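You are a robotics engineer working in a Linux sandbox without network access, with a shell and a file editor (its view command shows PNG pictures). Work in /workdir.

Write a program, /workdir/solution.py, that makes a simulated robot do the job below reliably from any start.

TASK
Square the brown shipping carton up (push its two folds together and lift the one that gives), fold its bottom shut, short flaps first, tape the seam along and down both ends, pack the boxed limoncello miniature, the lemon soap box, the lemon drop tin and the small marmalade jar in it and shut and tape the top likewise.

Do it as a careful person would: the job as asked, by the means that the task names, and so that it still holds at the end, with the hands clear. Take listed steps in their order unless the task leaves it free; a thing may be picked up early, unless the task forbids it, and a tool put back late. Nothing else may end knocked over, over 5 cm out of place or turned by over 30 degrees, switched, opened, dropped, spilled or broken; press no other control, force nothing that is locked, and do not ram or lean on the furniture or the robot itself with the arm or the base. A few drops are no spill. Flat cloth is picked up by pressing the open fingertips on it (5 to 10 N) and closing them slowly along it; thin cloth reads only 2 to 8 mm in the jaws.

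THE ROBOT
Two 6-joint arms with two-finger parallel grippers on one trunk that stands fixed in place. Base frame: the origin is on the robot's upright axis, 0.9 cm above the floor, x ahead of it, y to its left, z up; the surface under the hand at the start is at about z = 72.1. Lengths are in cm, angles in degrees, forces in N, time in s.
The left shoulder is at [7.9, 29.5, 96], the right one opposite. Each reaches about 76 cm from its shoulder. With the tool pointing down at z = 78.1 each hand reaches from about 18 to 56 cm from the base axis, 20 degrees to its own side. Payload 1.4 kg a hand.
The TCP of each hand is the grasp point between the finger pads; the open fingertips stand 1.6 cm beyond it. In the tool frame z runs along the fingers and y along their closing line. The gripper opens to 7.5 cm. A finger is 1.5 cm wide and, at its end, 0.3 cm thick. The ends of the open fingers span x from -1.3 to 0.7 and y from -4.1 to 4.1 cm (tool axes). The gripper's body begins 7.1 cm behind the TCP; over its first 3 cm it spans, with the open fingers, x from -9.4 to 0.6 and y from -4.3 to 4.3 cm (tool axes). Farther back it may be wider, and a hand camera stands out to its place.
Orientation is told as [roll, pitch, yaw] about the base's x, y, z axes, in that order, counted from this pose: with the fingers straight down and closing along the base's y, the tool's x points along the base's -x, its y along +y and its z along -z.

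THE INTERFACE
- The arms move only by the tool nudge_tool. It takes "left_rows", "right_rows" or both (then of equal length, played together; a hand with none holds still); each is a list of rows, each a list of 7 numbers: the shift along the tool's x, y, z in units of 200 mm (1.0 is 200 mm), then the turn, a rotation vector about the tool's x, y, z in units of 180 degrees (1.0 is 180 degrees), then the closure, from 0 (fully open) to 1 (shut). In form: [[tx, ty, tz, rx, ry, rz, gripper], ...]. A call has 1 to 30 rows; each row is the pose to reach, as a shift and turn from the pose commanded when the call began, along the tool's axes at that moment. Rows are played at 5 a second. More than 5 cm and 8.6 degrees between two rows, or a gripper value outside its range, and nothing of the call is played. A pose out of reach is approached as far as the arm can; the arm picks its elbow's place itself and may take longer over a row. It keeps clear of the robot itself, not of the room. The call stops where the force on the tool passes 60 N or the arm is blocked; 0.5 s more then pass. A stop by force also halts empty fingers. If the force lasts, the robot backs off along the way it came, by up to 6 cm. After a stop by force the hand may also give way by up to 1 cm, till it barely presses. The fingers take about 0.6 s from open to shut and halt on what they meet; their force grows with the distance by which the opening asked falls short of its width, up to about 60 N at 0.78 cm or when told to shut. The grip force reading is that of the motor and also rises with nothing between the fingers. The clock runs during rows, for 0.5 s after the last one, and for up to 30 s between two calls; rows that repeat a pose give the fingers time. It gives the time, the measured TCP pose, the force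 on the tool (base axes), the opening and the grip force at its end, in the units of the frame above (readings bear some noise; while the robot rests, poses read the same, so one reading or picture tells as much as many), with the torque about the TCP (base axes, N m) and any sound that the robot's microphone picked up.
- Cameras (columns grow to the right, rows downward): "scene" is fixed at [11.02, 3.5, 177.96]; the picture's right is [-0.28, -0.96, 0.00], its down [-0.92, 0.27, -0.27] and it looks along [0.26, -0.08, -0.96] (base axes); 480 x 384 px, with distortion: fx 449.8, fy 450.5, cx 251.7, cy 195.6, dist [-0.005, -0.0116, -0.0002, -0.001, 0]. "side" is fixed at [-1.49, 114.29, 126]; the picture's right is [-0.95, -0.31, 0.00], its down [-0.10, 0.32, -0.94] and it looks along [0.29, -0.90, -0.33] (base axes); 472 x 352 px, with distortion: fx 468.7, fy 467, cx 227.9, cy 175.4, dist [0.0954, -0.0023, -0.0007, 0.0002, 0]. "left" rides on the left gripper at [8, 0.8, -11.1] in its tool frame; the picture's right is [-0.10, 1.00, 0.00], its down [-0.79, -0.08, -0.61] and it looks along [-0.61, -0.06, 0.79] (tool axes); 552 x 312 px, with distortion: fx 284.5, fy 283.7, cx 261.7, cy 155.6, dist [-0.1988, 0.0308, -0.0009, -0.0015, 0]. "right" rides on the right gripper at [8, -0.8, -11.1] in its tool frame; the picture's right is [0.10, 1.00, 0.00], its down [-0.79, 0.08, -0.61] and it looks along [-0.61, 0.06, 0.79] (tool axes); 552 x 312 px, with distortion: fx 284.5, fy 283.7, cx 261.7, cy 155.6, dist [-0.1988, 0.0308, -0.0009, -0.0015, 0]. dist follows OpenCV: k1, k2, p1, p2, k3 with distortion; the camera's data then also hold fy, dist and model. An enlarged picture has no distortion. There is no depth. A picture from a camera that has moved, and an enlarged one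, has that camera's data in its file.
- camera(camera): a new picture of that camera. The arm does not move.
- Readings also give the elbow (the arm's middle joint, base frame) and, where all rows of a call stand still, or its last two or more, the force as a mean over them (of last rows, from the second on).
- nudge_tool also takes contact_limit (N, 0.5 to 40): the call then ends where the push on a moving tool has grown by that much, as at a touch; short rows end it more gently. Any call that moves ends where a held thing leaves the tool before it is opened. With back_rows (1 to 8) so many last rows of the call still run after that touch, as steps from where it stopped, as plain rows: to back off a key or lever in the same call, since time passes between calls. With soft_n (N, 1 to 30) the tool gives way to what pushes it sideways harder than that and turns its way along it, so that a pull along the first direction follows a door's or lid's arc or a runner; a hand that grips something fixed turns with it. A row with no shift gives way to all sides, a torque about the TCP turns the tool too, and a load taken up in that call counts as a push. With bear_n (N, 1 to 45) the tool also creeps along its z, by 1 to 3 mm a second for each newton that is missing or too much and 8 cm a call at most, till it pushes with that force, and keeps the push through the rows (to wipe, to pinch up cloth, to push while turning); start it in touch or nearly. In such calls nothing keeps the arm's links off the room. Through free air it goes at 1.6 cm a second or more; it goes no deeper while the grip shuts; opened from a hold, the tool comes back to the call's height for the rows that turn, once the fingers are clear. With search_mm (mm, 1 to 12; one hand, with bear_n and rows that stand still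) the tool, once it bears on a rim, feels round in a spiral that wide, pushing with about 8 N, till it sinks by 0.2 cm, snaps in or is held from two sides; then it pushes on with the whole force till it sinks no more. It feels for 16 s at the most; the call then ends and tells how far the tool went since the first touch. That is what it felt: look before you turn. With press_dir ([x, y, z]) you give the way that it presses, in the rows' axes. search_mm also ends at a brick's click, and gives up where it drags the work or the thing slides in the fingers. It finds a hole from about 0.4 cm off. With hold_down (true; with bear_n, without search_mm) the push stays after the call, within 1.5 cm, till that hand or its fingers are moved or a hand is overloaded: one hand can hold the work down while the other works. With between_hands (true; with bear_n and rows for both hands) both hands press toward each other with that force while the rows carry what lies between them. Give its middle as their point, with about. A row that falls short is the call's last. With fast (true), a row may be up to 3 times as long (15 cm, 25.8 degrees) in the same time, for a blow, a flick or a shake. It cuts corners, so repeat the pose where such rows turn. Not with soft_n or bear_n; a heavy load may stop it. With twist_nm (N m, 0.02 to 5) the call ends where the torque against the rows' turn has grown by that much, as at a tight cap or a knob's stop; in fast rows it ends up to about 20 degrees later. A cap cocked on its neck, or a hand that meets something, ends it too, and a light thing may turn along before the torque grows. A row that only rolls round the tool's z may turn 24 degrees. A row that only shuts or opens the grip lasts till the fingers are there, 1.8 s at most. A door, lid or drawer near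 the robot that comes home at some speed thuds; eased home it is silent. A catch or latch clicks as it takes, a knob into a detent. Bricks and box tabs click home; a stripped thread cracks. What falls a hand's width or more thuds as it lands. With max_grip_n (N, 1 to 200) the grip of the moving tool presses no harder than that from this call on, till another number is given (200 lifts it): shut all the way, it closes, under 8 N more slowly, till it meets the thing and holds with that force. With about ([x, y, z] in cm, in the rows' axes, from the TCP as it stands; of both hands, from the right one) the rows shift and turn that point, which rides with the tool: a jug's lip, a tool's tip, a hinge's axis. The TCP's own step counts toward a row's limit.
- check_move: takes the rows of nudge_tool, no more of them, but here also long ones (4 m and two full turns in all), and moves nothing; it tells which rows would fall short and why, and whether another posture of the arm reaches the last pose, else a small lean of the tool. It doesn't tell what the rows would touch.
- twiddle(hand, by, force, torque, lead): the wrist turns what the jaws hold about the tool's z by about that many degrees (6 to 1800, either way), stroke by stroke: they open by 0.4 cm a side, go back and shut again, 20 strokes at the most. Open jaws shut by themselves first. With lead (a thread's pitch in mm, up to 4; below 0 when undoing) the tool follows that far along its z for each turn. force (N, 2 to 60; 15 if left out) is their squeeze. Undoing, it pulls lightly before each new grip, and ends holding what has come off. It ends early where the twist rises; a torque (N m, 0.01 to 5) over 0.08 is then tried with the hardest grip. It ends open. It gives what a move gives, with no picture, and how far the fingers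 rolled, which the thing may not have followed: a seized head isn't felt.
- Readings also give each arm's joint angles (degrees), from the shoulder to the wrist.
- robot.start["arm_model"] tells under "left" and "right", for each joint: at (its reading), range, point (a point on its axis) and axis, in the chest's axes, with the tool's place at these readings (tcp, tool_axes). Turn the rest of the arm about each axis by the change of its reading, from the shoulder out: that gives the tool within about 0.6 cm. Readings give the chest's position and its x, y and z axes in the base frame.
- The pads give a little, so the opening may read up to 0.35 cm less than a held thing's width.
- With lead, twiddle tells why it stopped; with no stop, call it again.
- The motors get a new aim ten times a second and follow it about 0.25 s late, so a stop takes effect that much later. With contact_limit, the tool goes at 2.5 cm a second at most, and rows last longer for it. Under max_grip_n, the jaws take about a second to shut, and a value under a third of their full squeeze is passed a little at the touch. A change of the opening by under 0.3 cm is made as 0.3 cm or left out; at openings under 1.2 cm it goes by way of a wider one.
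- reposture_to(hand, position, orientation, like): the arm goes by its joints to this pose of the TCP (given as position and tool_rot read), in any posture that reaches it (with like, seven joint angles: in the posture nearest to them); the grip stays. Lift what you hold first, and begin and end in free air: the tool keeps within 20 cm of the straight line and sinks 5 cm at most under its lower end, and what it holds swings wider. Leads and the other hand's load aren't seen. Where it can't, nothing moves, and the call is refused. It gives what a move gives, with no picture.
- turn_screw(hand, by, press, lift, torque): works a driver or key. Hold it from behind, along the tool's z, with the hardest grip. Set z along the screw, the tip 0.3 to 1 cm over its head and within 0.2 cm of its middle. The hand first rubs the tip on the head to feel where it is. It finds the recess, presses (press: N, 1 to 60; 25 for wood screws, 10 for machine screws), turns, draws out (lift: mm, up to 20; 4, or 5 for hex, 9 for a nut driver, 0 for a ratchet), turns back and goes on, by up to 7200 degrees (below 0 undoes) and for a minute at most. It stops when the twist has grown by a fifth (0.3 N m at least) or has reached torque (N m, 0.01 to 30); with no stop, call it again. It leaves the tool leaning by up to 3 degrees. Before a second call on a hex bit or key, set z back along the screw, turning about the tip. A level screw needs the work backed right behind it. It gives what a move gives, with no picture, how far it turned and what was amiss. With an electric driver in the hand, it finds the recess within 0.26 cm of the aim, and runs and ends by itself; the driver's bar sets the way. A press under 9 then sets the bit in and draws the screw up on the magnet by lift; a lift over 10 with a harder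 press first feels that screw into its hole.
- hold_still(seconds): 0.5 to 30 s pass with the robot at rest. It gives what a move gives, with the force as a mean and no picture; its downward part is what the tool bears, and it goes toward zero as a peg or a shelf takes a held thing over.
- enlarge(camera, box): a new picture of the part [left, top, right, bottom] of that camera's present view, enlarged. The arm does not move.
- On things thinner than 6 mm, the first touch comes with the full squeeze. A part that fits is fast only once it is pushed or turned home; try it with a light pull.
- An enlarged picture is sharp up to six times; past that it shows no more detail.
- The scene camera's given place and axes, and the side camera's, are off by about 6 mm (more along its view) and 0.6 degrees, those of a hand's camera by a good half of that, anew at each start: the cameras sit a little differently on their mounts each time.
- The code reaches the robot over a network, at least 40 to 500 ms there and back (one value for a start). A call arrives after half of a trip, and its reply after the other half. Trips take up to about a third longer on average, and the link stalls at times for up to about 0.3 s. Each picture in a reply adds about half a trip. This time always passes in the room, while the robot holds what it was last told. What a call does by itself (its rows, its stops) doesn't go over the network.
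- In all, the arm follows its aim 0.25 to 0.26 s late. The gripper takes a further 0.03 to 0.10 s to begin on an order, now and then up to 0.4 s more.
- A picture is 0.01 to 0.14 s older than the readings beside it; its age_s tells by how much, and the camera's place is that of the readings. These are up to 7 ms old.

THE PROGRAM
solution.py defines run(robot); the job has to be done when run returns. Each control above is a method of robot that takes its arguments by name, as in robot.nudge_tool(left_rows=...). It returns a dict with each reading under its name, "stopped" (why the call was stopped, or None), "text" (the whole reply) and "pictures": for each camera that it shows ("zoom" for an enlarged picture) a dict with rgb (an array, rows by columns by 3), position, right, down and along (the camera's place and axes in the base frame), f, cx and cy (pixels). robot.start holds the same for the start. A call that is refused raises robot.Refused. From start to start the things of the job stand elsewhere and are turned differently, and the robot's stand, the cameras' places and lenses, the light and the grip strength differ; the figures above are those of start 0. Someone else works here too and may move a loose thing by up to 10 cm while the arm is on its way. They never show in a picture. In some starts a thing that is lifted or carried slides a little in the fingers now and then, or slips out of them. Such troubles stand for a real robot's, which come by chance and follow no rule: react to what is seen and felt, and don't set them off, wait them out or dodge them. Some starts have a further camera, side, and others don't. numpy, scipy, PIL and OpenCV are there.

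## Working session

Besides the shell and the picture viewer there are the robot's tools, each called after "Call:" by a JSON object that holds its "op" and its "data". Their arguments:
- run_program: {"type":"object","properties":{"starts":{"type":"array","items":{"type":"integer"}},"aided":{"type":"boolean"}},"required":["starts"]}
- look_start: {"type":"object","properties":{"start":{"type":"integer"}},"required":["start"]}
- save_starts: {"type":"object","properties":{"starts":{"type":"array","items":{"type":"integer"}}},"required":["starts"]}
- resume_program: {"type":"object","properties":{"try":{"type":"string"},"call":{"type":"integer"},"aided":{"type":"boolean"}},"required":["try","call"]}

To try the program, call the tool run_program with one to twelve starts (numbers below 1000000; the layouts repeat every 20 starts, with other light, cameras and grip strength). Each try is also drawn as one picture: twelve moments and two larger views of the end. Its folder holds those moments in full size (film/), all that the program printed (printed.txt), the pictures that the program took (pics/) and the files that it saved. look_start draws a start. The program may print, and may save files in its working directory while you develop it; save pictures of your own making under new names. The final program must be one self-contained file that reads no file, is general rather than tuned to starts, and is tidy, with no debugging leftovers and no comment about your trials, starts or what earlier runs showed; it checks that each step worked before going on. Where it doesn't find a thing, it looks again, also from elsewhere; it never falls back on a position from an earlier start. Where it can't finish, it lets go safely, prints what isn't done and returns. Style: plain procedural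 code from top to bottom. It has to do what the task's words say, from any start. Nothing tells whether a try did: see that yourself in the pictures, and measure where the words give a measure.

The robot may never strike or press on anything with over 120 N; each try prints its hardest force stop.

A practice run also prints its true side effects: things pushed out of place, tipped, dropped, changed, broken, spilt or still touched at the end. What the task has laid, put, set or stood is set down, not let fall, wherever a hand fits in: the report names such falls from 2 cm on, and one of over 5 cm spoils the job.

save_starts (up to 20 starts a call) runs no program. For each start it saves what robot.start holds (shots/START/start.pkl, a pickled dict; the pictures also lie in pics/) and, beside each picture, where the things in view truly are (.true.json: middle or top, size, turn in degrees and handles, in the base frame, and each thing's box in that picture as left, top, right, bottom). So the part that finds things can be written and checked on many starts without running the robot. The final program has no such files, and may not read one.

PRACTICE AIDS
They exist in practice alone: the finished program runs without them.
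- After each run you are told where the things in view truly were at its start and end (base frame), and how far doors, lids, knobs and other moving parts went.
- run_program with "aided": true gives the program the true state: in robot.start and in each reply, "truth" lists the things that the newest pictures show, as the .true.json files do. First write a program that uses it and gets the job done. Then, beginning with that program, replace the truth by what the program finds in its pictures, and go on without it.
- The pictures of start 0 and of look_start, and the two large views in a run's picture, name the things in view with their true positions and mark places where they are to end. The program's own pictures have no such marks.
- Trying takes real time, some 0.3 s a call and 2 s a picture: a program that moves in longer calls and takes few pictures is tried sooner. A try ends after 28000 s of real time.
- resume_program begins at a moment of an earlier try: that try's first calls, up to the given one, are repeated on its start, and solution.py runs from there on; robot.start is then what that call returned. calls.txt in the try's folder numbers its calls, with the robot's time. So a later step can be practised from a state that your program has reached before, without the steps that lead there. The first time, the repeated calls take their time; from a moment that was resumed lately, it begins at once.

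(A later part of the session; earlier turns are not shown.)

```bash
cd /workdir && cat src/base.py src/plan.py
```

```text
import math

import cv2
import numpy as np
from scipy import ndimage, optimize
from scipy.spatial.transform import Rotation

HANDS = ('left', 'right')
SIDE = {'left': 1.0, 'right': -1.0}
UP = np.array([0.0, 0.0, 1.0])
FINGERS_DOWN = np.diag([-1.0, 1.0, -1.0])
FULL_GAP = 7.5
S = {}


class Failed(Exception):
    """A step could not be done."""


# ---------------------------------------------------------------- poses

def vec(*a):
    return np.array(a, float)


def unit(v):
    v = np.asarray(v, float)
    return v / (np.linalg.norm(v) + 1e-12)


def rot(axis, degrees):
    return cv2.Rodrigues(unit(axis) * math.radians(degrees))[0]


def rotvec(R):
    return np.degrees(Rotation.from_matrix(R).as_rotvec())


def from_rotvec(v):
    return cv2.Rodrigues(np.radians(np.asarray(v, float)))[0]


def pose(p=(0, 0, 0), R=np.eye(3)):
    """A 4 x 4 pose, or a stack of them."""
    T = np.zeros(np.broadcast_shapes(np.shape(p)[:-1], np.shape(R)[:-2]) + (4, 4))
    T[..., :3, :3], T[..., :3, 3], T[..., 3, 3] = R, p, 1
    return T


def inv(T):
    return pose(-T[:3, :3].T @ T[:3, 3], T[:3, :3].T)


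def at(T, p):
    return np.asarray(p, float) @ T[:3, :3].T + T[:3, 3]


def shifted(T, d):
    return pose(T[:3, 3] + d, T[:3, :3])


def turned(T, point, axis, degrees):
    R = rot(axis, degrees)
    return pose(point + R @ (T[:3, 3] - point), R @ T[:3, :3])


def axes(z, x):
    """Rotation whose z is given and whose x is as near as possible to the given one."""
    z = unit(z)
    x = unit(np.asarray(x, float) - z * np.dot(x, z))
    return np.column_stack([x, np.cross(z, x), z])


def down(yaw=0.0):
    return rot(UP, yaw) @ FINGERS_DOWN


def heading(v):
    return math.degrees(math.atan2(v[1], v[0]))


def toward(degrees):
    return vec(math.cos(math.radians(degrees)), math.sin(math.radians(degrees)), 0)


def wrap(a, period=360.0):
    return (a + period / 2) % period - period / 2


def between(A, B, t):
    return pose(A[:3, 3] * (1 - t) + B[:3, 3] * t, A[:3, :3] @ from_rotvec(t * rotvec(A[:3, :3].T @ B[:3, :3])))


def apart(A, B):
    return np.linalg.norm(A[:3, 3] - B[:3, 3]), np.linalg.norm(rotvec(A[:3, :3].T @ B[:3, :3]))


# ---------------------------------------------------------------- the arms

JOINT_RANGE = np.array([[-148, 173], [-88, 118], [2, 175], [-88, 88], [2, 178], [-118, 118]], float)
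UPPER_ARM, FOREARM, ELBOW_OFFSET, WRIST_LINK = 26.4, 25.22, 13.76, 7.4
JOINT_STIFFNESS = vec(80, 80, 80, 10, 10, 10)
TIP = vec(0.5, 0, 1.6)
SAG = vec(0, 2.5, 0.3, 4.5, 3, 0)
WRIST_IN_TOOL = vec(-4.4, 0, -16.63)


def solve_arm(hand, T):
    """Joint angles, the least room to a joint's end (degrees) and points of the arm, for one tool pose or many."""
    side = SIDE[hand]
    foot = vec(6, 30 * side, 96)
    x, y, z = T[..., :3, 0], T[..., :3, 1], T[..., :3, 2]
    wrist = T[..., :3, 3] + T[..., :3, :3] @ WRIST_IN_TOOL
    azimuth = np.arctan2(wrist[..., 1] - foot[1], wrist[..., 0] - foot[0])
    out = np.stack([np.cos(azimuth), np.sin(azimuth), 0 * azimuth], -1)
    across = np.stack([-out[..., 1], out[..., 0], out[..., 2]], -1)

    def way(angle):
        return out * np.sin(angle)[..., None] + UP * np.cos(angle)[..., None]

    lean = np.arcsin(np.clip((z * across).sum(-1), -1, 1))
    pitch = np.arctan2((z * out).sum(-1), z[..., 2]) % (2 * math.pi)
    shoulder = foot + 2 * out
    bend = wrist - WRIST_LINK * way(pitch)
    r, h = ((bend - shoulder) * out).sum(-1), bend[..., 2] - foot[2]
    span = np.hypot(r, h)
    knee = np.arccos(np.clip((span ** 2 - UPPER_ARM ** 2 - FOREARM ** 2) / (2 * UPPER_ARM * FOREARM), -1, 1))
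    lift = np.arctan2(r, h) - np.arctan2(FOREARM * np.sin(knee), UPPER_ARM + FOREARM * np.cos(knee))
    back = way(pitch + math.pi / 2)
    roll = np.arctan2((back * y).sum(-1), (back * x).sum(-1))
    knee = knee + math.radians(ELBOW_OFFSET)
    q = np.degrees(np.stack([-side * azimuth, lift, knee, pitch - lift - knee, math.pi / 2 + side * lean, side * roll], -1))
    ends = JOINT_RANGE + np.abs(S['offsets'][hand])[:, None] * (1, -1)
    room = np.minimum(np.minimum(q - ends[:, 0], ends[:, 1] - q).min(-1), 6 * (UPPER_ARM + FOREARM - span))
    elbow = shoulder + UPPER_ARM * way(lift)
    crook = elbow + 6 * way(lift + knee - math.pi / 2) + 3 * way(lift + knee)
    return q, room, np.stack([shoulder, elbow, crook, bend, bend - 5.5 * back, wrist - 6 * back, wrist], -2)


ARM_CHAIN = np.array([(1 - t) * np.eye(7)[a] + t * np.eye(7)[b] for a, b, ts in (
    (0, 1, (0.4, 0.6, 0.8, 1)), (2, 3, (0, 0.2, 0.4, 0.6, 0.8, 1)), (4, 5, (0.3, 1)), (5, 6, (1,))) for t in ts])
ARM_RADII = vec(3.8, 3.8, 4, 4.8, 4.2, 3.6, 3.4, 3.4, 3.6, 4.2, 3, 3.7, 3.5)
PLATE = (pose((4, 0, 82.2)), vec(12, 42, 3.3))


def hand_balls(hand, opening):
    """Balls (tool frame, with radius) that cover the hand; the first FINGER_BALLS are the fingertips."""
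    outline = [(0.45, 1.4, 0.2), (0.3, 0, 0.3), (-1, 0, 0.3), (0.1, -1.8, 0.55), (-2.6, -1.8, 0.55), (-0.3, -3.8, 0.9),
               (-2.3, -3.8, 0.9), (-4.6, -3.8, 0.9), (-0.5, -6, 1.2), (-3, -6, 1.2), (-5.6, -6, 1.2), (-8.2, -6.2, 1.2)]
    balls = [(x, s * (opening / 2 + 0.8 * r), z, r) for x, z, r in outline for s in (1, -1)]
    balls += [(x, y, -7.8, 1.2) for x in (-0.5, -4.4, -8.3) for y in (-3.4, 0, 3.4)]
    balls += [(-4.4, 0, -10.5, 3.1), (-4.4, 0, -13.5, 3.1), (-8, 0, -9.8, 1.6)]
    balls += [(x, 0.8 * SIDE[hand], -12.4, r) for x, r in ((1, 0.9), (3.5, 0.9), (6, 0.9), (9, 2.0))]
    return np.array(balls)


FINGER_BALLS = 6


def arm_balls(hand, T, opening, held=None):
    """Room to the joints' ends, and middles and radii of balls that cover hand, load and arm."""
    _, room, points = solve_arm(hand, T)
    local = hand_balls(hand, opening)
    if held is not None:
        local = np.vstack([local, held])
    middles = local[:, :3] @ np.swapaxes(T[..., :3, :3], -1, -2) + T[..., None, :3, 3]
    return room, np.concatenate([middles, ARM_CHAIN @ points], -2), np.r_[local[:, 3], ARM_RADII]


def box_distance(points, box):
    d = np.abs((points - box[0][:3, 3]) @ box[0][:3, :3]) - box[1]
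    return np.linalg.norm(np.maximum(d, 0), axis=-1) + np.minimum(d.max(-1), 0)


def tool_pose(hand, q):
    """The tool pose at these joint angles, for one set or many."""
    side = SIDE[hand]
    q = np.radians(q)[..., None]
    out = np.cos(q[..., 0, :]) * vec(1, 0, 0) - side * np.sin(q[..., 0, :]) * vec(0, 1, 0)
    across = np.cross(UP, out)
    upper, fore, link = [out * np.sin(a) + UP * np.cos(a) for a in (
        q[..., 1, :], q[..., 1:3, :].sum(-2) - math.radians(ELBOW_OFFSET), q[..., 1:4, :].sum(-2))]
    wrist = vec(6, 30 * side, 96) + 2 * out + UPPER_ARM * upper + FOREARM * fore + WRIST_LINK * link
    z = link * np.sin(q[..., 4, :]) - side * across * np.cos(q[..., 4, :])
    back = np.cross(across, link)
    x = back * np.cos(q[..., 5, :]) - side * np.cross(z, back) * np.sin(q[..., 5, :])
    R = np.stack([x, np.cross(z, x), z], -1)
    return pose(wrist - R @ WRIST_IN_TOOL, R)


def eased(hand, T, room=6.0):
    """The pose, with the fingers tilted away from the shoulder as far as it takes to reach it."""
    out = unit((T[:3, 3] - vec(6, 30 * SIDE[hand], 0)) * vec(1, 1, 0))
    for tilt in range(0, 91, 2):
        other = turned(T, T[:3, 3], np.cross(out, UP), tilt)
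        if solve_arm(hand, other)[1] >= room:
            return other
    return T


def jacobian(hand, q, point):
    """How far a point of the tool moves (m) for a radian of each joint."""
    T = tool_pose(hand, q[..., None, :] + np.eye(7, 6) * math.degrees(1e-3))
    places = T[..., :3, :3] @ point + T[..., :3, 3]
    return (places[..., :6, :] - places[..., 6:, :]) * 10


def corrected(hand, T, sense=1):
    """The true pose for one that the motors read; with sense -1, the reverse."""
    q = solve_arm(hand, T)[0]
    return tool_pose(hand, q + sense * (S['offsets'][hand] - SAG * jacobian(hand, q, vec(-3, 0, -10))[..., 2]))


def pressing(hand, T, *pushes):
    """The aim under which the soft arm, held at T, exerts these (force, point of the tool) pairs."""
    q, room, _ = solve_arm(hand, T)
    if room < 1:
        raise Failed('the %s hand cannot reach %s %s' % (hand, np.round(T[:3, 3]), np.round(q)))
    torque = sum(jacobian(hand, q, point) @ push for push, point in pushes)
    q = np.clip(q + np.degrees(torque / JOINT_STIFFNESS), JOINT_RANGE[:, 0] + 2, JOINT_RANGE[:, 1] - 2)
    return tool_pose(hand, q)


def note(reply):
    """Keeps the readings of a reply."""
    if 'left_position' in reply:
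        S['reading'] = reply
    return reply


def read_pose(hand):
    r = S['reading']
    turn = Rotation.from_euler('xyz', r[hand + '_tool_rot'], degrees=True).as_matrix()
    return pose(r[hand + '_position'], turn @ FINGERS_DOWN)


def measured(hand):
    return corrected(hand, read_pose(hand))


def gap(hand):
    return S['reading'][hand + '_finger_gap']


def force(hand):
    return np.array(S['reading'][hand + '_force'], float)


def play(paths, gaps=None, **options):
    """Plays tool poses (base frame, five a second); gives the reason if the robot stopped early."""
    count = max(len(p) for p in paths.values())
    gaps = gaps or {}
    for hand, path in paths.items():
        for T in path:
            room, middles, radii = arm_balls(hand, T, S['gap'][hand])
            if room < 1 or (box_distance(middles, PLATE) - radii).min() < 1.8:
                raise Failed('the %s hand cannot reach %s %s room %.1f plate %.1f' % (hand, np.round(T[:3, 3]), np.round(solve_arm(hand, T)[0]), room, (box_distance(middles, PLATE) - radii).min()))
    for first in range(0, count, 30):
        rows = {}
        for hand, path in paths.items():
            start = inv(S['sent'][hand])
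            wanted = np.broadcast_to(gaps.get(hand, S['gap'][hand]), count)
            rows[hand + '_rows'] = []
            for i in range(first, min(first + 30, count)):
                T = path[min(i, len(path) - 1)]
                S['sent'][hand] = corrected(hand, T, -1)
                step = start @ S['sent'][hand]
                rows[hand + '_rows'].append([float(v) for v in (*step[:3, 3] / 20, *rotvec(step[:3, :3]) / 180,
                                                                np.clip(1 - wanted[i] / FULL_GAP, 0, 1))])
            S['aim'][hand], S['gap'][hand] = T, float(wanted[i])
        reply = note(S['robot'].nudge_tool(**rows, **options))
        if 'out of reach' in reply['text']:
            raise Failed('a hand fell short')
        if reply['stopped']:
            for hand in paths:
                S['aim'][hand], S['sent'][hand] = measured(hand), read_pose(hand)
            return reply['stopped']
    return None


def move(speed=15.0, turn_speed=40.0, gaps=None, wait=0, options=None, **goals):
    """Takes one hand or both together along straight lines through the given poses."""
    goals = {hand: g if isinstance(g, list) else [g] for hand, g in goals.items()}
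    paths = {hand: [] for hand in goals}
    last = {hand: S['aim'][hand] for hand in goals}
    for k in range(max(len(g) for g in goals.values())):
        ends = {hand: g[min(k, len(g) - 1)] for hand, g in goals.items()}
        lengths = [apart(last[hand], ends[hand]) for hand in goals]
        n = max(1, *(math.ceil(max(d * 5 / speed, a * 5 / turn_speed) - 1e-6) for d, a in lengths))
        for hand in goals:
            paths[hand] += [between(last[hand], ends[hand], (i + 1) / n) for i in range(n)]
        last = ends
    for hand in goals:
        paths[hand] += [last[hand]] * wait
    return play(paths, gaps, **(options or {}))


def grip(wait=3, options=None, **gaps):
    return play({hand: [S['aim'][hand]] * wait for hand in gaps}, gaps, **(options or {}))


def begin(robot):
    S.clear()
    S['robot'] = robot
    note(robot.start)
    S['offsets'] = {hand: np.zeros(6) for hand in HANDS}
    S['mounts'] = {camera: np.eye(4) for camera in HANDS + ('scene',)}
    S['sent'] = {hand: read_pose(hand) for hand in HANDS}
    S['aim'] = {hand: measured(hand) for hand in HANDS}
    S['gap'] = {hand: FULL_GAP for hand in HANDS}
    S['held'] = {hand: None for hand in HANDS}
    S['things'] = {}

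# ---------------------------------------------------------------- the carton's shape

LENGTH, WIDTH, HEIGHT, BOARD, FLAP = 22.0, 15.0, 10.1, 0.35, 7.55
WALLS = ('front', 'right', 'back', 'left')
ENDS = {'bottom': -1, 'top': 1}


def panels(K, angle=90.0, folds=None):
    """Boxes (pose, half sizes) of walls and flaps. K is the carton's middle: x along the long walls, y to its top."""
    half = WIDTH / 2 * vec(math.cos(math.radians(angle)), 0, math.sin(math.radians(angle)))
    corners = [vec(x * LENGTH / 2, 0, 0) + s * half for x, s in ((-1, -1), (1, -1), (1, 1), (-1, 1))]
    boxes = {}
    for i, wall in enumerate(WALLS):
        a, b = corners[i], corners[(i + 1) % 4]
        span, height = np.linalg.norm(b - a) / 2, HEIGHT / 2 - BOARD * (i % 2)
        W = K @ pose((a + b) / 2, axes(np.cross(b - a, (0, 1, 0)), b - a)) @ pose((0, 0, -BOARD / 2))
        boxes[wall] = (W, vec(span, height, BOARD / 2))
        for end, s in ENDS.items():
            hinge = W @ pose((0, s * height, 0), rot((s, 0, 0), (folds or {}).get((wall, end), 0.0)))
            boxes[wall, end] = (hinge @ pose((0, s * FLAP / 2, 0)), vec(span - BOARD, FLAP / 2, BOARD / 2))
    return boxes


# ---------------------------------------------------------------- keeping clear

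def other(hand):
    return HANDS[hand == 'left']


def clearance(hand, T, opening=None, boxes=None, touching=False, partner=True):
    """Room to the joints' ends and distance to all that is known, for a stack of tool poses."""
    room, middles, radii = arm_balls(hand, T, S['gap'][hand] if opening is None else opening, S['held'][hand])
    if boxes is None:
        boxes = [box for thing in S['things'].values() for box in thing]
    free = middles[..., 2] - S['table']
    for box in boxes:
        free = np.minimum(free, box_distance(middles, box))
    if touching:
        free[..., :len(FINGER_SLACK)] += FINGER_SLACK
    free = np.minimum(free, box_distance(middles, PLATE) - 1.5)
    for side in (1, -1):
        foot = box_distance(middles[..., :-len(ARM_RADII), :], (pose((6, 30 * side, 92)), vec(6, 6, 8)))
        free[..., :-len(ARM_RADII)] = np.minimum(free[..., :-len(ARM_RADII)], foot - 1.5)
    if partner is not False:
        mate = other(hand)
        _, theirs, sizes = arm_balls(mate, measured(mate) if partner is True else partner, S['gap'][mate], S['held'][mate])
        square = (middles ** 2).sum(-1)[..., None] + (theirs ** 2).sum(-1)[..., None, :] - 2 * middles @ np.swapaxes(theirs, -1, -2)
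        free = np.minimum(free, (np.sqrt(np.maximum(square, 0)) - sizes).min(-1) - 1.5)
    return room, (free - radii).min(-1)


FINGER_SLACK = np.repeat([9, 9, 9, 2, 2, 1.2, 1.2, 1.2], 2)


def joint_line(hand, a, b, step=3.5, turn_step=8.0):
    """Tool poses along a straight line between two sets of joint angles."""
    T = tool_pose(hand, np.linspace(a, b, 13))
    shift = np.linalg.norm(np.diff(T[:, :3, 3], axis=0), axis=1).max()
    turn = np.linalg.norm(rotvec(T[1:, :3, :3] @ np.swapaxes(T[:-1, :3, :3], 1, 2)), axis=1).max()
    return tool_pose(hand, np.linspace(a, b, 2 + int(12 * max(shift / step, turn / turn_step)))[1:])


def route(hand, start, goal, margin=3.0):
    """Tool poses of a clear way between two poses, by up to two stations."""
    ends = np.array([start, goal])
    a, b = solve_arm(hand, ends)[0]
    end_room = clearance(hand, ends)[1] - 0.3

    def clear(p, q):
        T = joint_line(hand, p, q, 2.0, 5.0)
        away = np.linalg.norm(T[:, None, :3, 3] - ends[:, :3, 3], axis=-1)
        return (clearance(hand, T)[1] >= np.minimum(margin, (end_room + 0.2 * away).min(1))).all()

    def length(*way):
        return sum(np.linalg.norm((p - q) * vec(1, 1, 0.7, 0.4, 0.4, 0.25), axis=-1) for p, q in zip(way, way[1:]))

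    way = [a, b]
    if not clear(a, b):
        dice = np.random.default_rng(0)
        stations = a + (b - a) * dice.random((900, 1)) + dice.normal(size=(900, 6)) * dice.uniform(4, 35, (900, 1))
        stations = np.clip(stations, JOINT_RANGE[:, 0] + vec(5, 5, 30, 5, 8, 5), JOINT_RANGE[:, 1] - 8)
        T = tool_pose(hand, stations)
        stations = stations[(clearance(hand, T)[1] > margin) & (np.abs(solve_arm(hand, T)[0] - stations).max(1) < 1)]
        firsts, lasts = [], []
        for q in stations[np.argsort(length(a, stations, b))]:
            first, last = clear(a, q), clear(q, b)
            ways = [[a, q, b]] if first and last else [[a, q, p, b] for p in lasts[:5] if first] + [[a, p, q, b] for p in firsts[:5] if last]
            way = next((w for w in ways if len(w) == 3 or clear(w[1], w[2])), None)
            if way:
                break
            firsts, lasts = firsts + [q] * int(first), lasts + [q] * int(last)
        else:
            raise Failed('no clear way for the %s hand' % hand)
    return [T for p, q in zip(way, way[1:]) for T in joint_line(hand, p, q)]


def travel(hand, goal, opening=None):
    """Takes a hand through free air to a pose."""
    if solve_arm(hand, goal)[1] < 1:
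        raise Failed('the %s hand cannot reach %s %s' % (hand, np.round(goal[:3, 3]), np.round(solve_arm(hand, goal)[0])))
    before = S['gap'][hand]
    S['gap'][hand] = max(before, opening or 0)
    if play({hand: route(hand, S['aim'][hand], goal) + [goal]}, {hand: before if opening is None else opening}):
        raise Failed('the %s hand met something on its way' % hand)


def slanted(azimuths, leans, rolls):
    """All hand rotations with the fingers leaning so far from straight down toward these headings, and so rolled."""
    grid = np.stack(np.meshgrid(azimuths, -np.asarray(leans, float), rolls, indexing='ij'), -1).reshape(-1, 3)
    return Rotation.from_euler('ZYZ', grid, degrees=True).as_matrix() @ FINGERS_DOWN


def placed(points, R, spot=TIP):
    """Tool poses that put a spot of the hand at these points; for a stack of rotations, one row of poses for each."""
    R = R[:, None] if R.ndim == 3 else R
    return pose(np.asarray(points, float) - R @ np.asarray(spot, float), R)


def choose(hand, paths, bonus=0.0, enough=2.5, **settings):
    """Which of these paths (paths x poses x 4 x 4) keeps clearest of things and of the joints' ends, and its merit."""
    room = solve_arm(hand, paths)[1].min(1)
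    able = np.flatnonzero(room > 3)
    if not len(able):
        raise Failed('the %s hand cannot reach %s' % (hand, np.round(paths[0, 0, :3, 3])))
    free = clearance(hand, paths[able], **settings)[1].min(1)
    merit = np.minimum(np.minimum(free, room[able] / 6), enough) + 0.05 * np.minimum(free, 6) + 0.01 * np.minimum(room[able], 30)
    k = np.argmax(merit + np.broadcast_to(bonus, len(paths))[able])
    if S.get('verbose'):
        print('   choose', hand, len(able), 'free %.1f room %.0f' % (free[k], room[able[k]]), 'z', np.round(paths[able[k], -1, :3, 2], 2), 'q', np.round(solve_arm(hand, paths[able[k], -1])[0]))
    return able[k], merit[k]
```

Call:
{"op": "resume_program", "data": {"try": "020_start15", "call": 61, "aided": true}}

```text
start 15: the program ran to its end; ended at 204 s after 37 calls; force stops 0; side effects: order carton right is still touched; picture: runs/021_start15/film.png
truly, at the start (base frame, cm): brown shipping carton middle [49.6, -11.7, 72.2], turned -96.0 degrees; boxed limoncello miniature middle [62.2, 21.3, 74.7], turned 172.0 degrees; brown shipping carton inside top [45.1, -11.2, 79.9], turned -96.0 degrees; lemon soap box middle [63.9, 29.9, 74.3], turned 172.0 degrees; lemon drop tin middle [64.5, 9.8, 74.2], turned 169.0 degrees; small marmalade jar middle [55.7, 11.5, 74.8], turned 169.0 degrees; brown shipping carton front bottom flap middle [40.7, -10.8, 72.2], turned to 0.0 degrees (shut 90.0, open 0.0); brown shipping carton back bottom flap middle [39.2, -25.7, 73.1], turned to 0.0 degrees (shut 90.0, open 0.0); brown shipping carton left bottom flap middle [41.5, -7.3, 72.8], turned to 0.0 degrees (shut 90.0, open 0.0); brown shipping carton back wall middle [48.0, -26.6, 73.1], turned to 178.0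 degrees (shut 90.0, open 0.0); brown shipping carton left wall middle [49.9, -8.2, 72.8], turned to 2.0 degrees (shut 90.0, open 0.0); terracotta tile middle [45.8, 64.3, 72.5], turned -88.0 degrees; brown shipping carton front top flap middle [58.4, -12.6, 72.2], turned to 0.0 degrees (shut 90.0, open 0.0); brown shipping carton left top flap middle [58.4, -9.1, 72.8], turned to 0.0 degrees (shut 90.0, open 0.0); brown shipping carton back top flap middle [56.9, -27.5, 73.1], turned to 0.0 degrees (shut 90.0, open 0.0); folded blue t-shirt middle [65.2, 64.1, 77.2], turned -87.0 degrees
truly, at the end (base frame, cm): brown shipping carton middle [52.2, -17.7, 74.5], turned -97.0 degrees; boxed limoncello miniature middle [62.2, 21.3, 74.7], turned 172.0 degrees; brown shipping carton inside top [48.0, -15.5, 82.0], turned -97.0 degrees; lemon soap box middle [63.9, 29.9, 74.3], turned 172.0 degrees; lemon drop tin middle [64.5, 9.8, 74.2], turned 169.0 degrees; small marmalade jar middle [55.7, 11.5, 74.8], turned 169.0 degrees; brown shipping carton right wall middle [49.9, -35.6, 78.7], turned to 2.0 degrees (shut 90.0, open 0.0); brown shipping carton back wall middle [50.4, -32.0, 78.6], turned to 178.0 degrees (shut 90.0, open 0.0); brown shipping carton right bottom flap middle [41.5, -34.5, 78.7], turned to -0.1 degrees (shut 90.0, open 0.0); brown shipping carton back bottom flap middle [41.5, -30.9, 78.6], turned to 0.5 degrees (shut 90.0, open 0.0); brown shipping carton back top flap middle [59.2, -33.1, 78.6], turned to 0.0 degrees (shut 90.0, open 0.0); brown shipping carton left wall middle [52.6, -14.1, 74.4], turned to 2.0 degrees (shut 90.0, open 0.0); brown shipping carton left top flap middle [61.1, -15.2, 74.4], turned to 0.0 degrees (shut 90.0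, open 0.0); brown shipping carton left bottom flap middle [44.2, -13.0, 74.4], turned to 0.1 degrees (shut 90.0, open 0.0); blue tape gun middle [56.7, -51.5, 74.9], turned -7.0 degrees; order board middle [61.8, 19.3, 72.4], turned 169.0 degrees
truly, parts that move: brown shipping carton front bottom flap turns from 90 (shut) to 0 (open) degrees: 0 at the start, 0 to 0.1 on the way, -0 at the end; brown shipping carton back bottom flap turns from 90 (shut) to 0 (open) degrees: 0 at the start, 0 to 1.3 on the way, 0.5 at the end; brown shipping carton left bottom flap turns from 90 (shut) to 0 (open) degrees: 0 at the start, 0 to 0.1 on the way, 0.1 at the end; brown shipping carton back wall turns from 90 (shut) to 0 (open) degrees: 178 at the start, 176.6 to 178 on the way, 178 at the end; brown shipping carton left wall turns from 90 (shut) to 0 (open) degrees: 2 at the start, 2 to 3.4 on the way, 2 at the end; brown shipping carton front top flap turns from 90 (shut) to 0 (open) degrees: 0 at the start, 0 to 0.1 on the way, 0.1 at the end; brown shipping carton left top flap turns from 90 (shut) to 0 (open) degrees: 0 at the start, 0 to 0 on the way, 0 at the end; brown shipping carton back top flap turns from 90 (shut) to 0 (open) degrees: 0 at the start, 0 to 0 on the way, 0 at the end
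   choose left 24 free 2.0 room 42 z [ 0.78 -0.08 -0.62] q [ 66.  65.  75.   8. 133. -43.]
table l (1.91 -14.25 0.63)(-1 4 5)
up l (1.95 -13.40 1.54)(-1 1 0)
in l (2.08 -12.22 1.46)(-2 4 2)
in l (2.10 -10.24 1.02)(-0 1 1)
press l (2.31 -10.43 0.71)(-1 1 5)
   lying [ 51.1 -19.3  71.9] [-98.8   2. ] share 0.87
   choose right 60 free 3.7 room 42 z [ 0.35  0.63 -0.69] q [-21.  40.  98.  34.  45.  -3.]
under r (26.12 -2.67 0.14)(1 -6 2)
lifted r (25.36 -2.56 4.18)(1 -3 -2)
[79] lifted carton (50.4 -19.2 77.5) e az -97 z 0.00 fz 0.38 nz 0.93 ang 3.4  bb=1
   lying [ 51.4 -18.9  72.2] [-97.9   3.8] share 0.87
[82] cracked carton (51.3 -19.5 72.6) e az -98 z -0.00 fz 0.00 nz 1.00 ang 2.0  
CHECKPOINT crack call 83 clock 170.4
   choose left 137 free 2.3 room 19 z [ 0.28 -0.31 -0.91] q [26. 69. 56. 31. 81. 25.]
   choose right 53 free 4.7 room 42 z [ 0.34  0.64 -0.69] q [-5. 36. 90. 32. 49. 16.]
 l (-12.4 -0.2 -0.1)(1 -2 5)  r (24.7 0.3 0.1)(-2 -6 1) [87]  carton (51.7 -18.5 72.6) e az -97 z 0.00 fz 0.00 nz 1.00 ang 2.0  
 l (-12.4 -0.2 -0.1)(0 -0 6)  r (24.5 1.2 0.2)(2 -9 -2) [88]  carton (52.2 -18.6 72.7) e az -96 z 0.00 fz -0.00 nz 1.00 ang 2.0  
 l (-12.4 -0.2 -0.1)(-0 1 6)  r (24.3 1.9 1.7)(-1 -11 0) [89]  carton (52.5 -18.6 73.5) e az -95 z 0.04 fz 0.00 nz 1.00 ang 2.0  
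 l (-12.5 -0.2 -0.1)(-0 1 5)  r (23.9 2.6 5.0)(0 -12 0) [90]  carton (52.9 -18.4 75.1) e az -93 z 0.14 fz 0.00 nz 0.99 ang 2.0  
 l (-12.5 -0.3 -0.1)(-2 2 7)  r (22.3 2.8 8.3)(-3 -7 6) [91]  carton (53.1 -17.9 77.4) e az -93 z 0.26 fz -0.00 nz 0.97 ang 2.0  
 l (-12.5 -0.3 -0.1)(-0 0 4)  r (15.6 0.6 12.1)(-1 -6 1) [92]  carton (52.5 -16.4 81.1) e az -95 z 0.46 fz 0.00 nz 0.89 ang 2.0  
 l (-12.5 -0.2 -0.1)(0 -0 4)  r (14.8 2.5 13.9)(3 -13 6) [93]  carton (53.2 -15.9 82.0) e az -93 z 0.51 fz -0.01 nz 0.86 ang 2.0  
   lying [ 51.8 -19.2  75.5] [-97.3  30.2] share 0.22
[97] open carton (51.3 -24.8 76.6) e az -97 z 0.21 fz 0.00 nz 0.98 ang 2.0  
CHECKPOINT open call 98 clock 203.8
```

```bash
cd /workdir && python3 tools/last.py 4; cat tools/last.py; cat src/dev.py; ls exp; cat exp/e3.py
```

```text
/workdir/runs/021_start15 9
import sys,glob
sys.path.insert(0,'/workdir/tools');from mont import mont
d=sorted(glob.glob('/workdir/runs/*'),key=lambda s:int(s.split('/')[-1].split('_')[0]))[-1]
cols=int(sys.argv[1]) if len(sys.argv)>1 else 4
sc=float(sys.argv[2]) if len(sys.argv)>2 else 1
fs=[f for f in sorted(glob.glob(d+'/pics/*.png')) if '/000_' not in f]
if len(sys.argv)>3: fs=eval('fs['+sys.argv[3]+']')
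if fs: mont(fs,'/workdir/view/a.png',cols,sc)
print(d,len(fs))
# ---------------------------------------------------------------- development aids
import pickle, time, os
np.set_printoptions(precision=2, suppress=True, linewidth=200)
TRUTH = {}


class Spy:
    def __init__(self, robot):
        self.r = robot; self.start = robot.start; self.Refused = robot.Refused; self.n = 0; self.log = []
        self.keep(robot.start)
    def keep(self, reply):
        for t in reply.get('truth') or []:
            TRUTH[t['name'].replace('brown shipping ', '')] = dict(t, call=self.n)
    def __getattr__(self, name):
        def call(**k):
            self.n += 1
            reply = getattr(self.r, name)(**k)
            self.keep(reply)
            if 'left_position' in reply and 'aim' in S:
                self.log.append((self.n, {k: v for k, v in reply.items() if k not in ('pictures', 'text')}, dict(S['aim'])))
                if len(self.log) % 5 == 0: pickle.dump(self.log, open('log.pkl', 'wb'))
            if name in ('nudge_tool', 'hold_still', 'reposture_to'):
                extra = [l for l in reply['text'].split('\n') if not l.startswith(('clock', 'left_', 'right_', 'chest', 'left joints', 'right joints'))]
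                if extra: print('   [%d]' % self.n, ' | '.join(extra))
            return reply
        return call


def show(tag, *hands):
    for h in hands or HANDS:
        M, A = measured(h), S['aim'][h]
        print('[%d] %s %s' % (S['robot'].n, tag, h[0]), fm(M[:3, 3]), 'err', fm(M[:3, 3] - A[:3, 3]), 'rot', fm(rotvec(M[:3, :3] @ A[:3, :3].T), 0), 'F', fm(force(h), 0), 'gap', gap(h))


def raw_project(c, P):
    d = np.asarray(P, float) - c['position']
    z = d @ c['along']
    return vec(c['cx'] + c['f'] * (d @ c['right']) / z, c['cy'] + c['f'] * (d @ c['down']) / z), z


def peek(cam, centre, radius):
    c = S['cams'][cam]
    (u, v), z = raw_project(c, centre)
    h, w = c['shape']
    a = min(c['f'] * radius / z, w / 2); b = a * h / w
    u = np.clip(u, a, w - a); v = np.clip(v, b, h - b)
    return S['robot'].enlarge(camera=cam, box=[int(u - a), int(v - b), int(u + a), int(v + b)])['pictures']['zoom']


def tstate(tag='', gun=False):
    n = S['robot'].n
    out = []
    for k, t in TRUTH.items():
        if t['call'] != n: continue
        if k == 'carton' or (gun and k == 'blue tape gun'): out.append('%s %s yaw %g tilt %s' % (k, fm(t['centre']), t.get('yaw'), t.get('tilt')))
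        elif 'now' in t and abs(t['now']) > 1.0 and k not in ('carton back wall',): out.append('%s=%g' % (''.join(w[0] if i else w[:2] for i, w in enumerate(k.split()[1:3])), t['now']))
    print('[%d] %s truth:' % (n, tag), '; '.join(out))


def checkpoint(name):
    note(S['robot'].hold_still(seconds=0.5))
    pickle.dump(({k: v for k, v in S.items() if k not in ('robot', 'whole')}, TRUTH, S['robot'].n), open('ck_%s.pkl' % name, 'wb'))
    print('CHECKPOINT', name, 'call', S['robot'].n, 'clock', S['reading']['clock'])


def dev_begin(robot, state=None):
    spy = Spy(robot)
    if state and robot.start['clock'] > 0:
        import base64, zlib
        s, t, n = pickle.loads(zlib.decompress(base64.b64decode(state)))
        S.clear(); S.update(s); TRUTH.update(t); spy.n = n; S['robot'] = spy
        note(robot.start)
    else:
        begin(spy)
        S['cams'] = {k: dict({a: b for a, b in p.items() if a != 'rgb'}, shape=p['rgb'].shape[:2]) for k, p in robot.start['pictures'].items()}
    return spy


def carton0():
    t = TRUTH['carton']
    return pose([t['centre'][0], t['centre'][1], t['foot_top_z'][0]], rot(UP, t['yaw']))


def tip(p, R, off=(0, 0, 1.6)):
    return pose(np.asarray(p, float) - R @ np.asarray(off, float), R)


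def chk(hand, Ts):
    r = [solve_arm(hand, T) for T in (Ts if isinstance(Ts, list) else [Ts])]
    k = int(np.argmin([a[1] for a in r]))
    if r[k][1] < 3: print('!! reach', hand, k, r[k][0], round(r[k][1], 1))
    return Ts


def fm(v, n=1):
    return '(' + ' '.join('%.*f' % (n, a) for a in np.ravel(v)) + ')'


def lean(d, t):
    return unit(d) * math.sin(math.radians(t)) - UP * math.cos(math.radians(t))



ROLLER = vec(10.6, -6.15, 2.9)


def gun0():
    t = TRUTH['blue tape gun']
    return pose([t['centre'][0], t['centre'][1], t['foot_top_z'][0]], rot(UP, t['yaw'])) @ pose((3.8, 0.93, 0))


def gun_at(p, u, th):
    X = -UP * math.cos(math.radians(th)) - u * math.sin(math.radians(th))
    R = axes(np.cross(UP, u), X)
    return pose(p - R @ ROLLER, R)


def true_carton(tag=None):
    """(K, angle, folds) from the newest truth."""
    n = max(t['call'] for k, t in TRUTH.items() if k.startswith('carton ') and 'now' in t)
    seen = {k: t for k, t in TRUTH.items() if t['call'] == n and k.startswith('carton') and 'centre' in t and 'leaflet' not in k}
    folds = {tuple(k.split()[1:3]): t['now'] for k, t in TRUTH.items() if k.endswith('flap')}
    key = lambda k: 'front' if k == 'carton' else k.split()[1] if k.endswith('wall') else tuple(k.split()[1:3])
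    def res(x):
        P = panels(pose(x[:3], from_rotvec(x[3:6])), x[6], folds); r = []
        for k, t in seen.items():
            r += list(P[key(k)][0][:3, 3] - t['centre'])
            if k.endswith('flap'): r += list(8 * (P[key(k)][0][:3, 0] * ENDS[key(k)[1]] - t['axis']))
            if k.endswith('wall'): r += [x[6] - (180 - t['now'] if 'back' in k else t['now'])]
        return np.array(r)
    c = np.mean([t['centre'] for t in seen.values()], 0); best = None
    for R in Rotation.create_group('O'):
        s = optimize.least_squares(res, np.r_[c, np.degrees(R.as_rotvec()), 60], max_nfev=40)
        if best is None or s.cost < best.cost: best = s
        if best.cost < 0.3: break
    x = best.x; K = pose(x[:3], from_rotvec(x[3:6]))
    if 'carton' not in S: S['things']['carton'] = list(panels(K, x[6], folds).values())
    if tag is not None:
        print('[%d] %s carton' % (S['robot'].n, tag), fm(x[:3]), 'e az %.0f z %.2f' % (heading(K[:3, 0]), K[2, 0]), 'fz %.2f nz %.2f' % (K[2, 1], K[2, 2]), 'ang %.1f' % x[6], 'cost %.2f' % best.cost if best.cost > .3 else '',
              ' '.join('%s%s=%.0f' % (key(k)[0][0], key(k)[1][0], t['now']) for k, t in seen.items() if k.endswith('flap') and abs(t['now']) > 1))
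    return K, x[6], folds


def shot(centre=None, radius=24, cam='side'):
    if centre is None: centre = np.mean([b[0][:3, 3] for b in S['things']['carton']], 0)
    peek(cam, centre, radius)


def true_things():
    S['table'] = TRUTH['carton']['foot_top_z'][0] if 'carton' in TRUTH else TRUTH['carton left wall']['centre'][2] - 0.8
    for k, t in TRUTH.items():
        if 'size' in t and 'centre' in t and k != 'carton': S['things'][k] = [(pose(t['centre'], rot(UP, t['yaw'])), np.array(t['size']) / 2)]
    S['verbose'] = True


def dbg(tag, hand, spot=TIP, C=np.eye(4), end='\n'):
    print(tag, hand[0], fm(at(inv(C) @ measured(hand), spot), 2 if tag else 1) + fm(force(hand), 0), end=end)
c1.py
e1.py
e2.py
e3.py
e4.py
e5.py
e6.py
e7.py
e8.py
g1.py
g2.py
def run(robot):
    robot=dev_begin(robot)
    C=carton0(); e,f=C[:3,0],C[:3,1]
    RL=axes(lean(f+0.8*e,40),-e); RR=axes(lean(-e+0.4*f,30),-f)
    L=lambda x,y,z: eased('left',tip(at(C,[x,y,z]),RL)); Rr=lambda x,z: eased('right',tip(at(C,[x,-2,z]),RR))
    w=lambda h: fm(at(inv(C)@measured(h),TIP))+fm(force(h),0)
    move(left=L(-2,-14.5,10),right=Rr(28,10),gaps={'left':0.1,'right':0.1})
    move(left=L(-2,-14.5,0.5),right=Rr(28,0.5),wait=2,speed=8)
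    move(left=L(-2,-14.5,-0.8),right=Rr(28,-0.8),wait=2,speed=3)
    zl=at(inv(C)@measured('left'),TIP)[2]; zr=at(inv(C)@measured('right'),TIP)[2]; print(w('left'),w('right'))
    move(left=L(-2,-14.5,zl+0.6),right=Rr(27,zr+0.2),wait=2,speed=3)
    move(left=L(-2,-11.5,zl+0.6),wait=2,speed=2); print(w('left')); tstate()
    peek('side',at(C,[-2,-12,1]),5)
    move(left=L(-2,-11.3,zl-1.6),wait=2,speed=2); print(w('left')); tstate()
    peek('side',at(C,[-2,-12,1]),5)
    move(right=Rr(24.5,zr+0.2),speed=2,wait=2); print(w('left'),w('right')); tstate()
    for a in (10,20,30,45,60,75,90):
        ar=math.radians(a)
        move(right=Rr(10+14.5*math.cos(ar),14.5*math.sin(ar)-0.3),speed=4,wait=2); print(a,w('left'),w('right')); tstate()
        if a%30==0: peek('side',at(C,[8,0,8]),22)
    checkpoint('sq')
    move(right=Rr(28,14),speed=6); peek('side',at(C,[8,0,8]),22); tstate()
```

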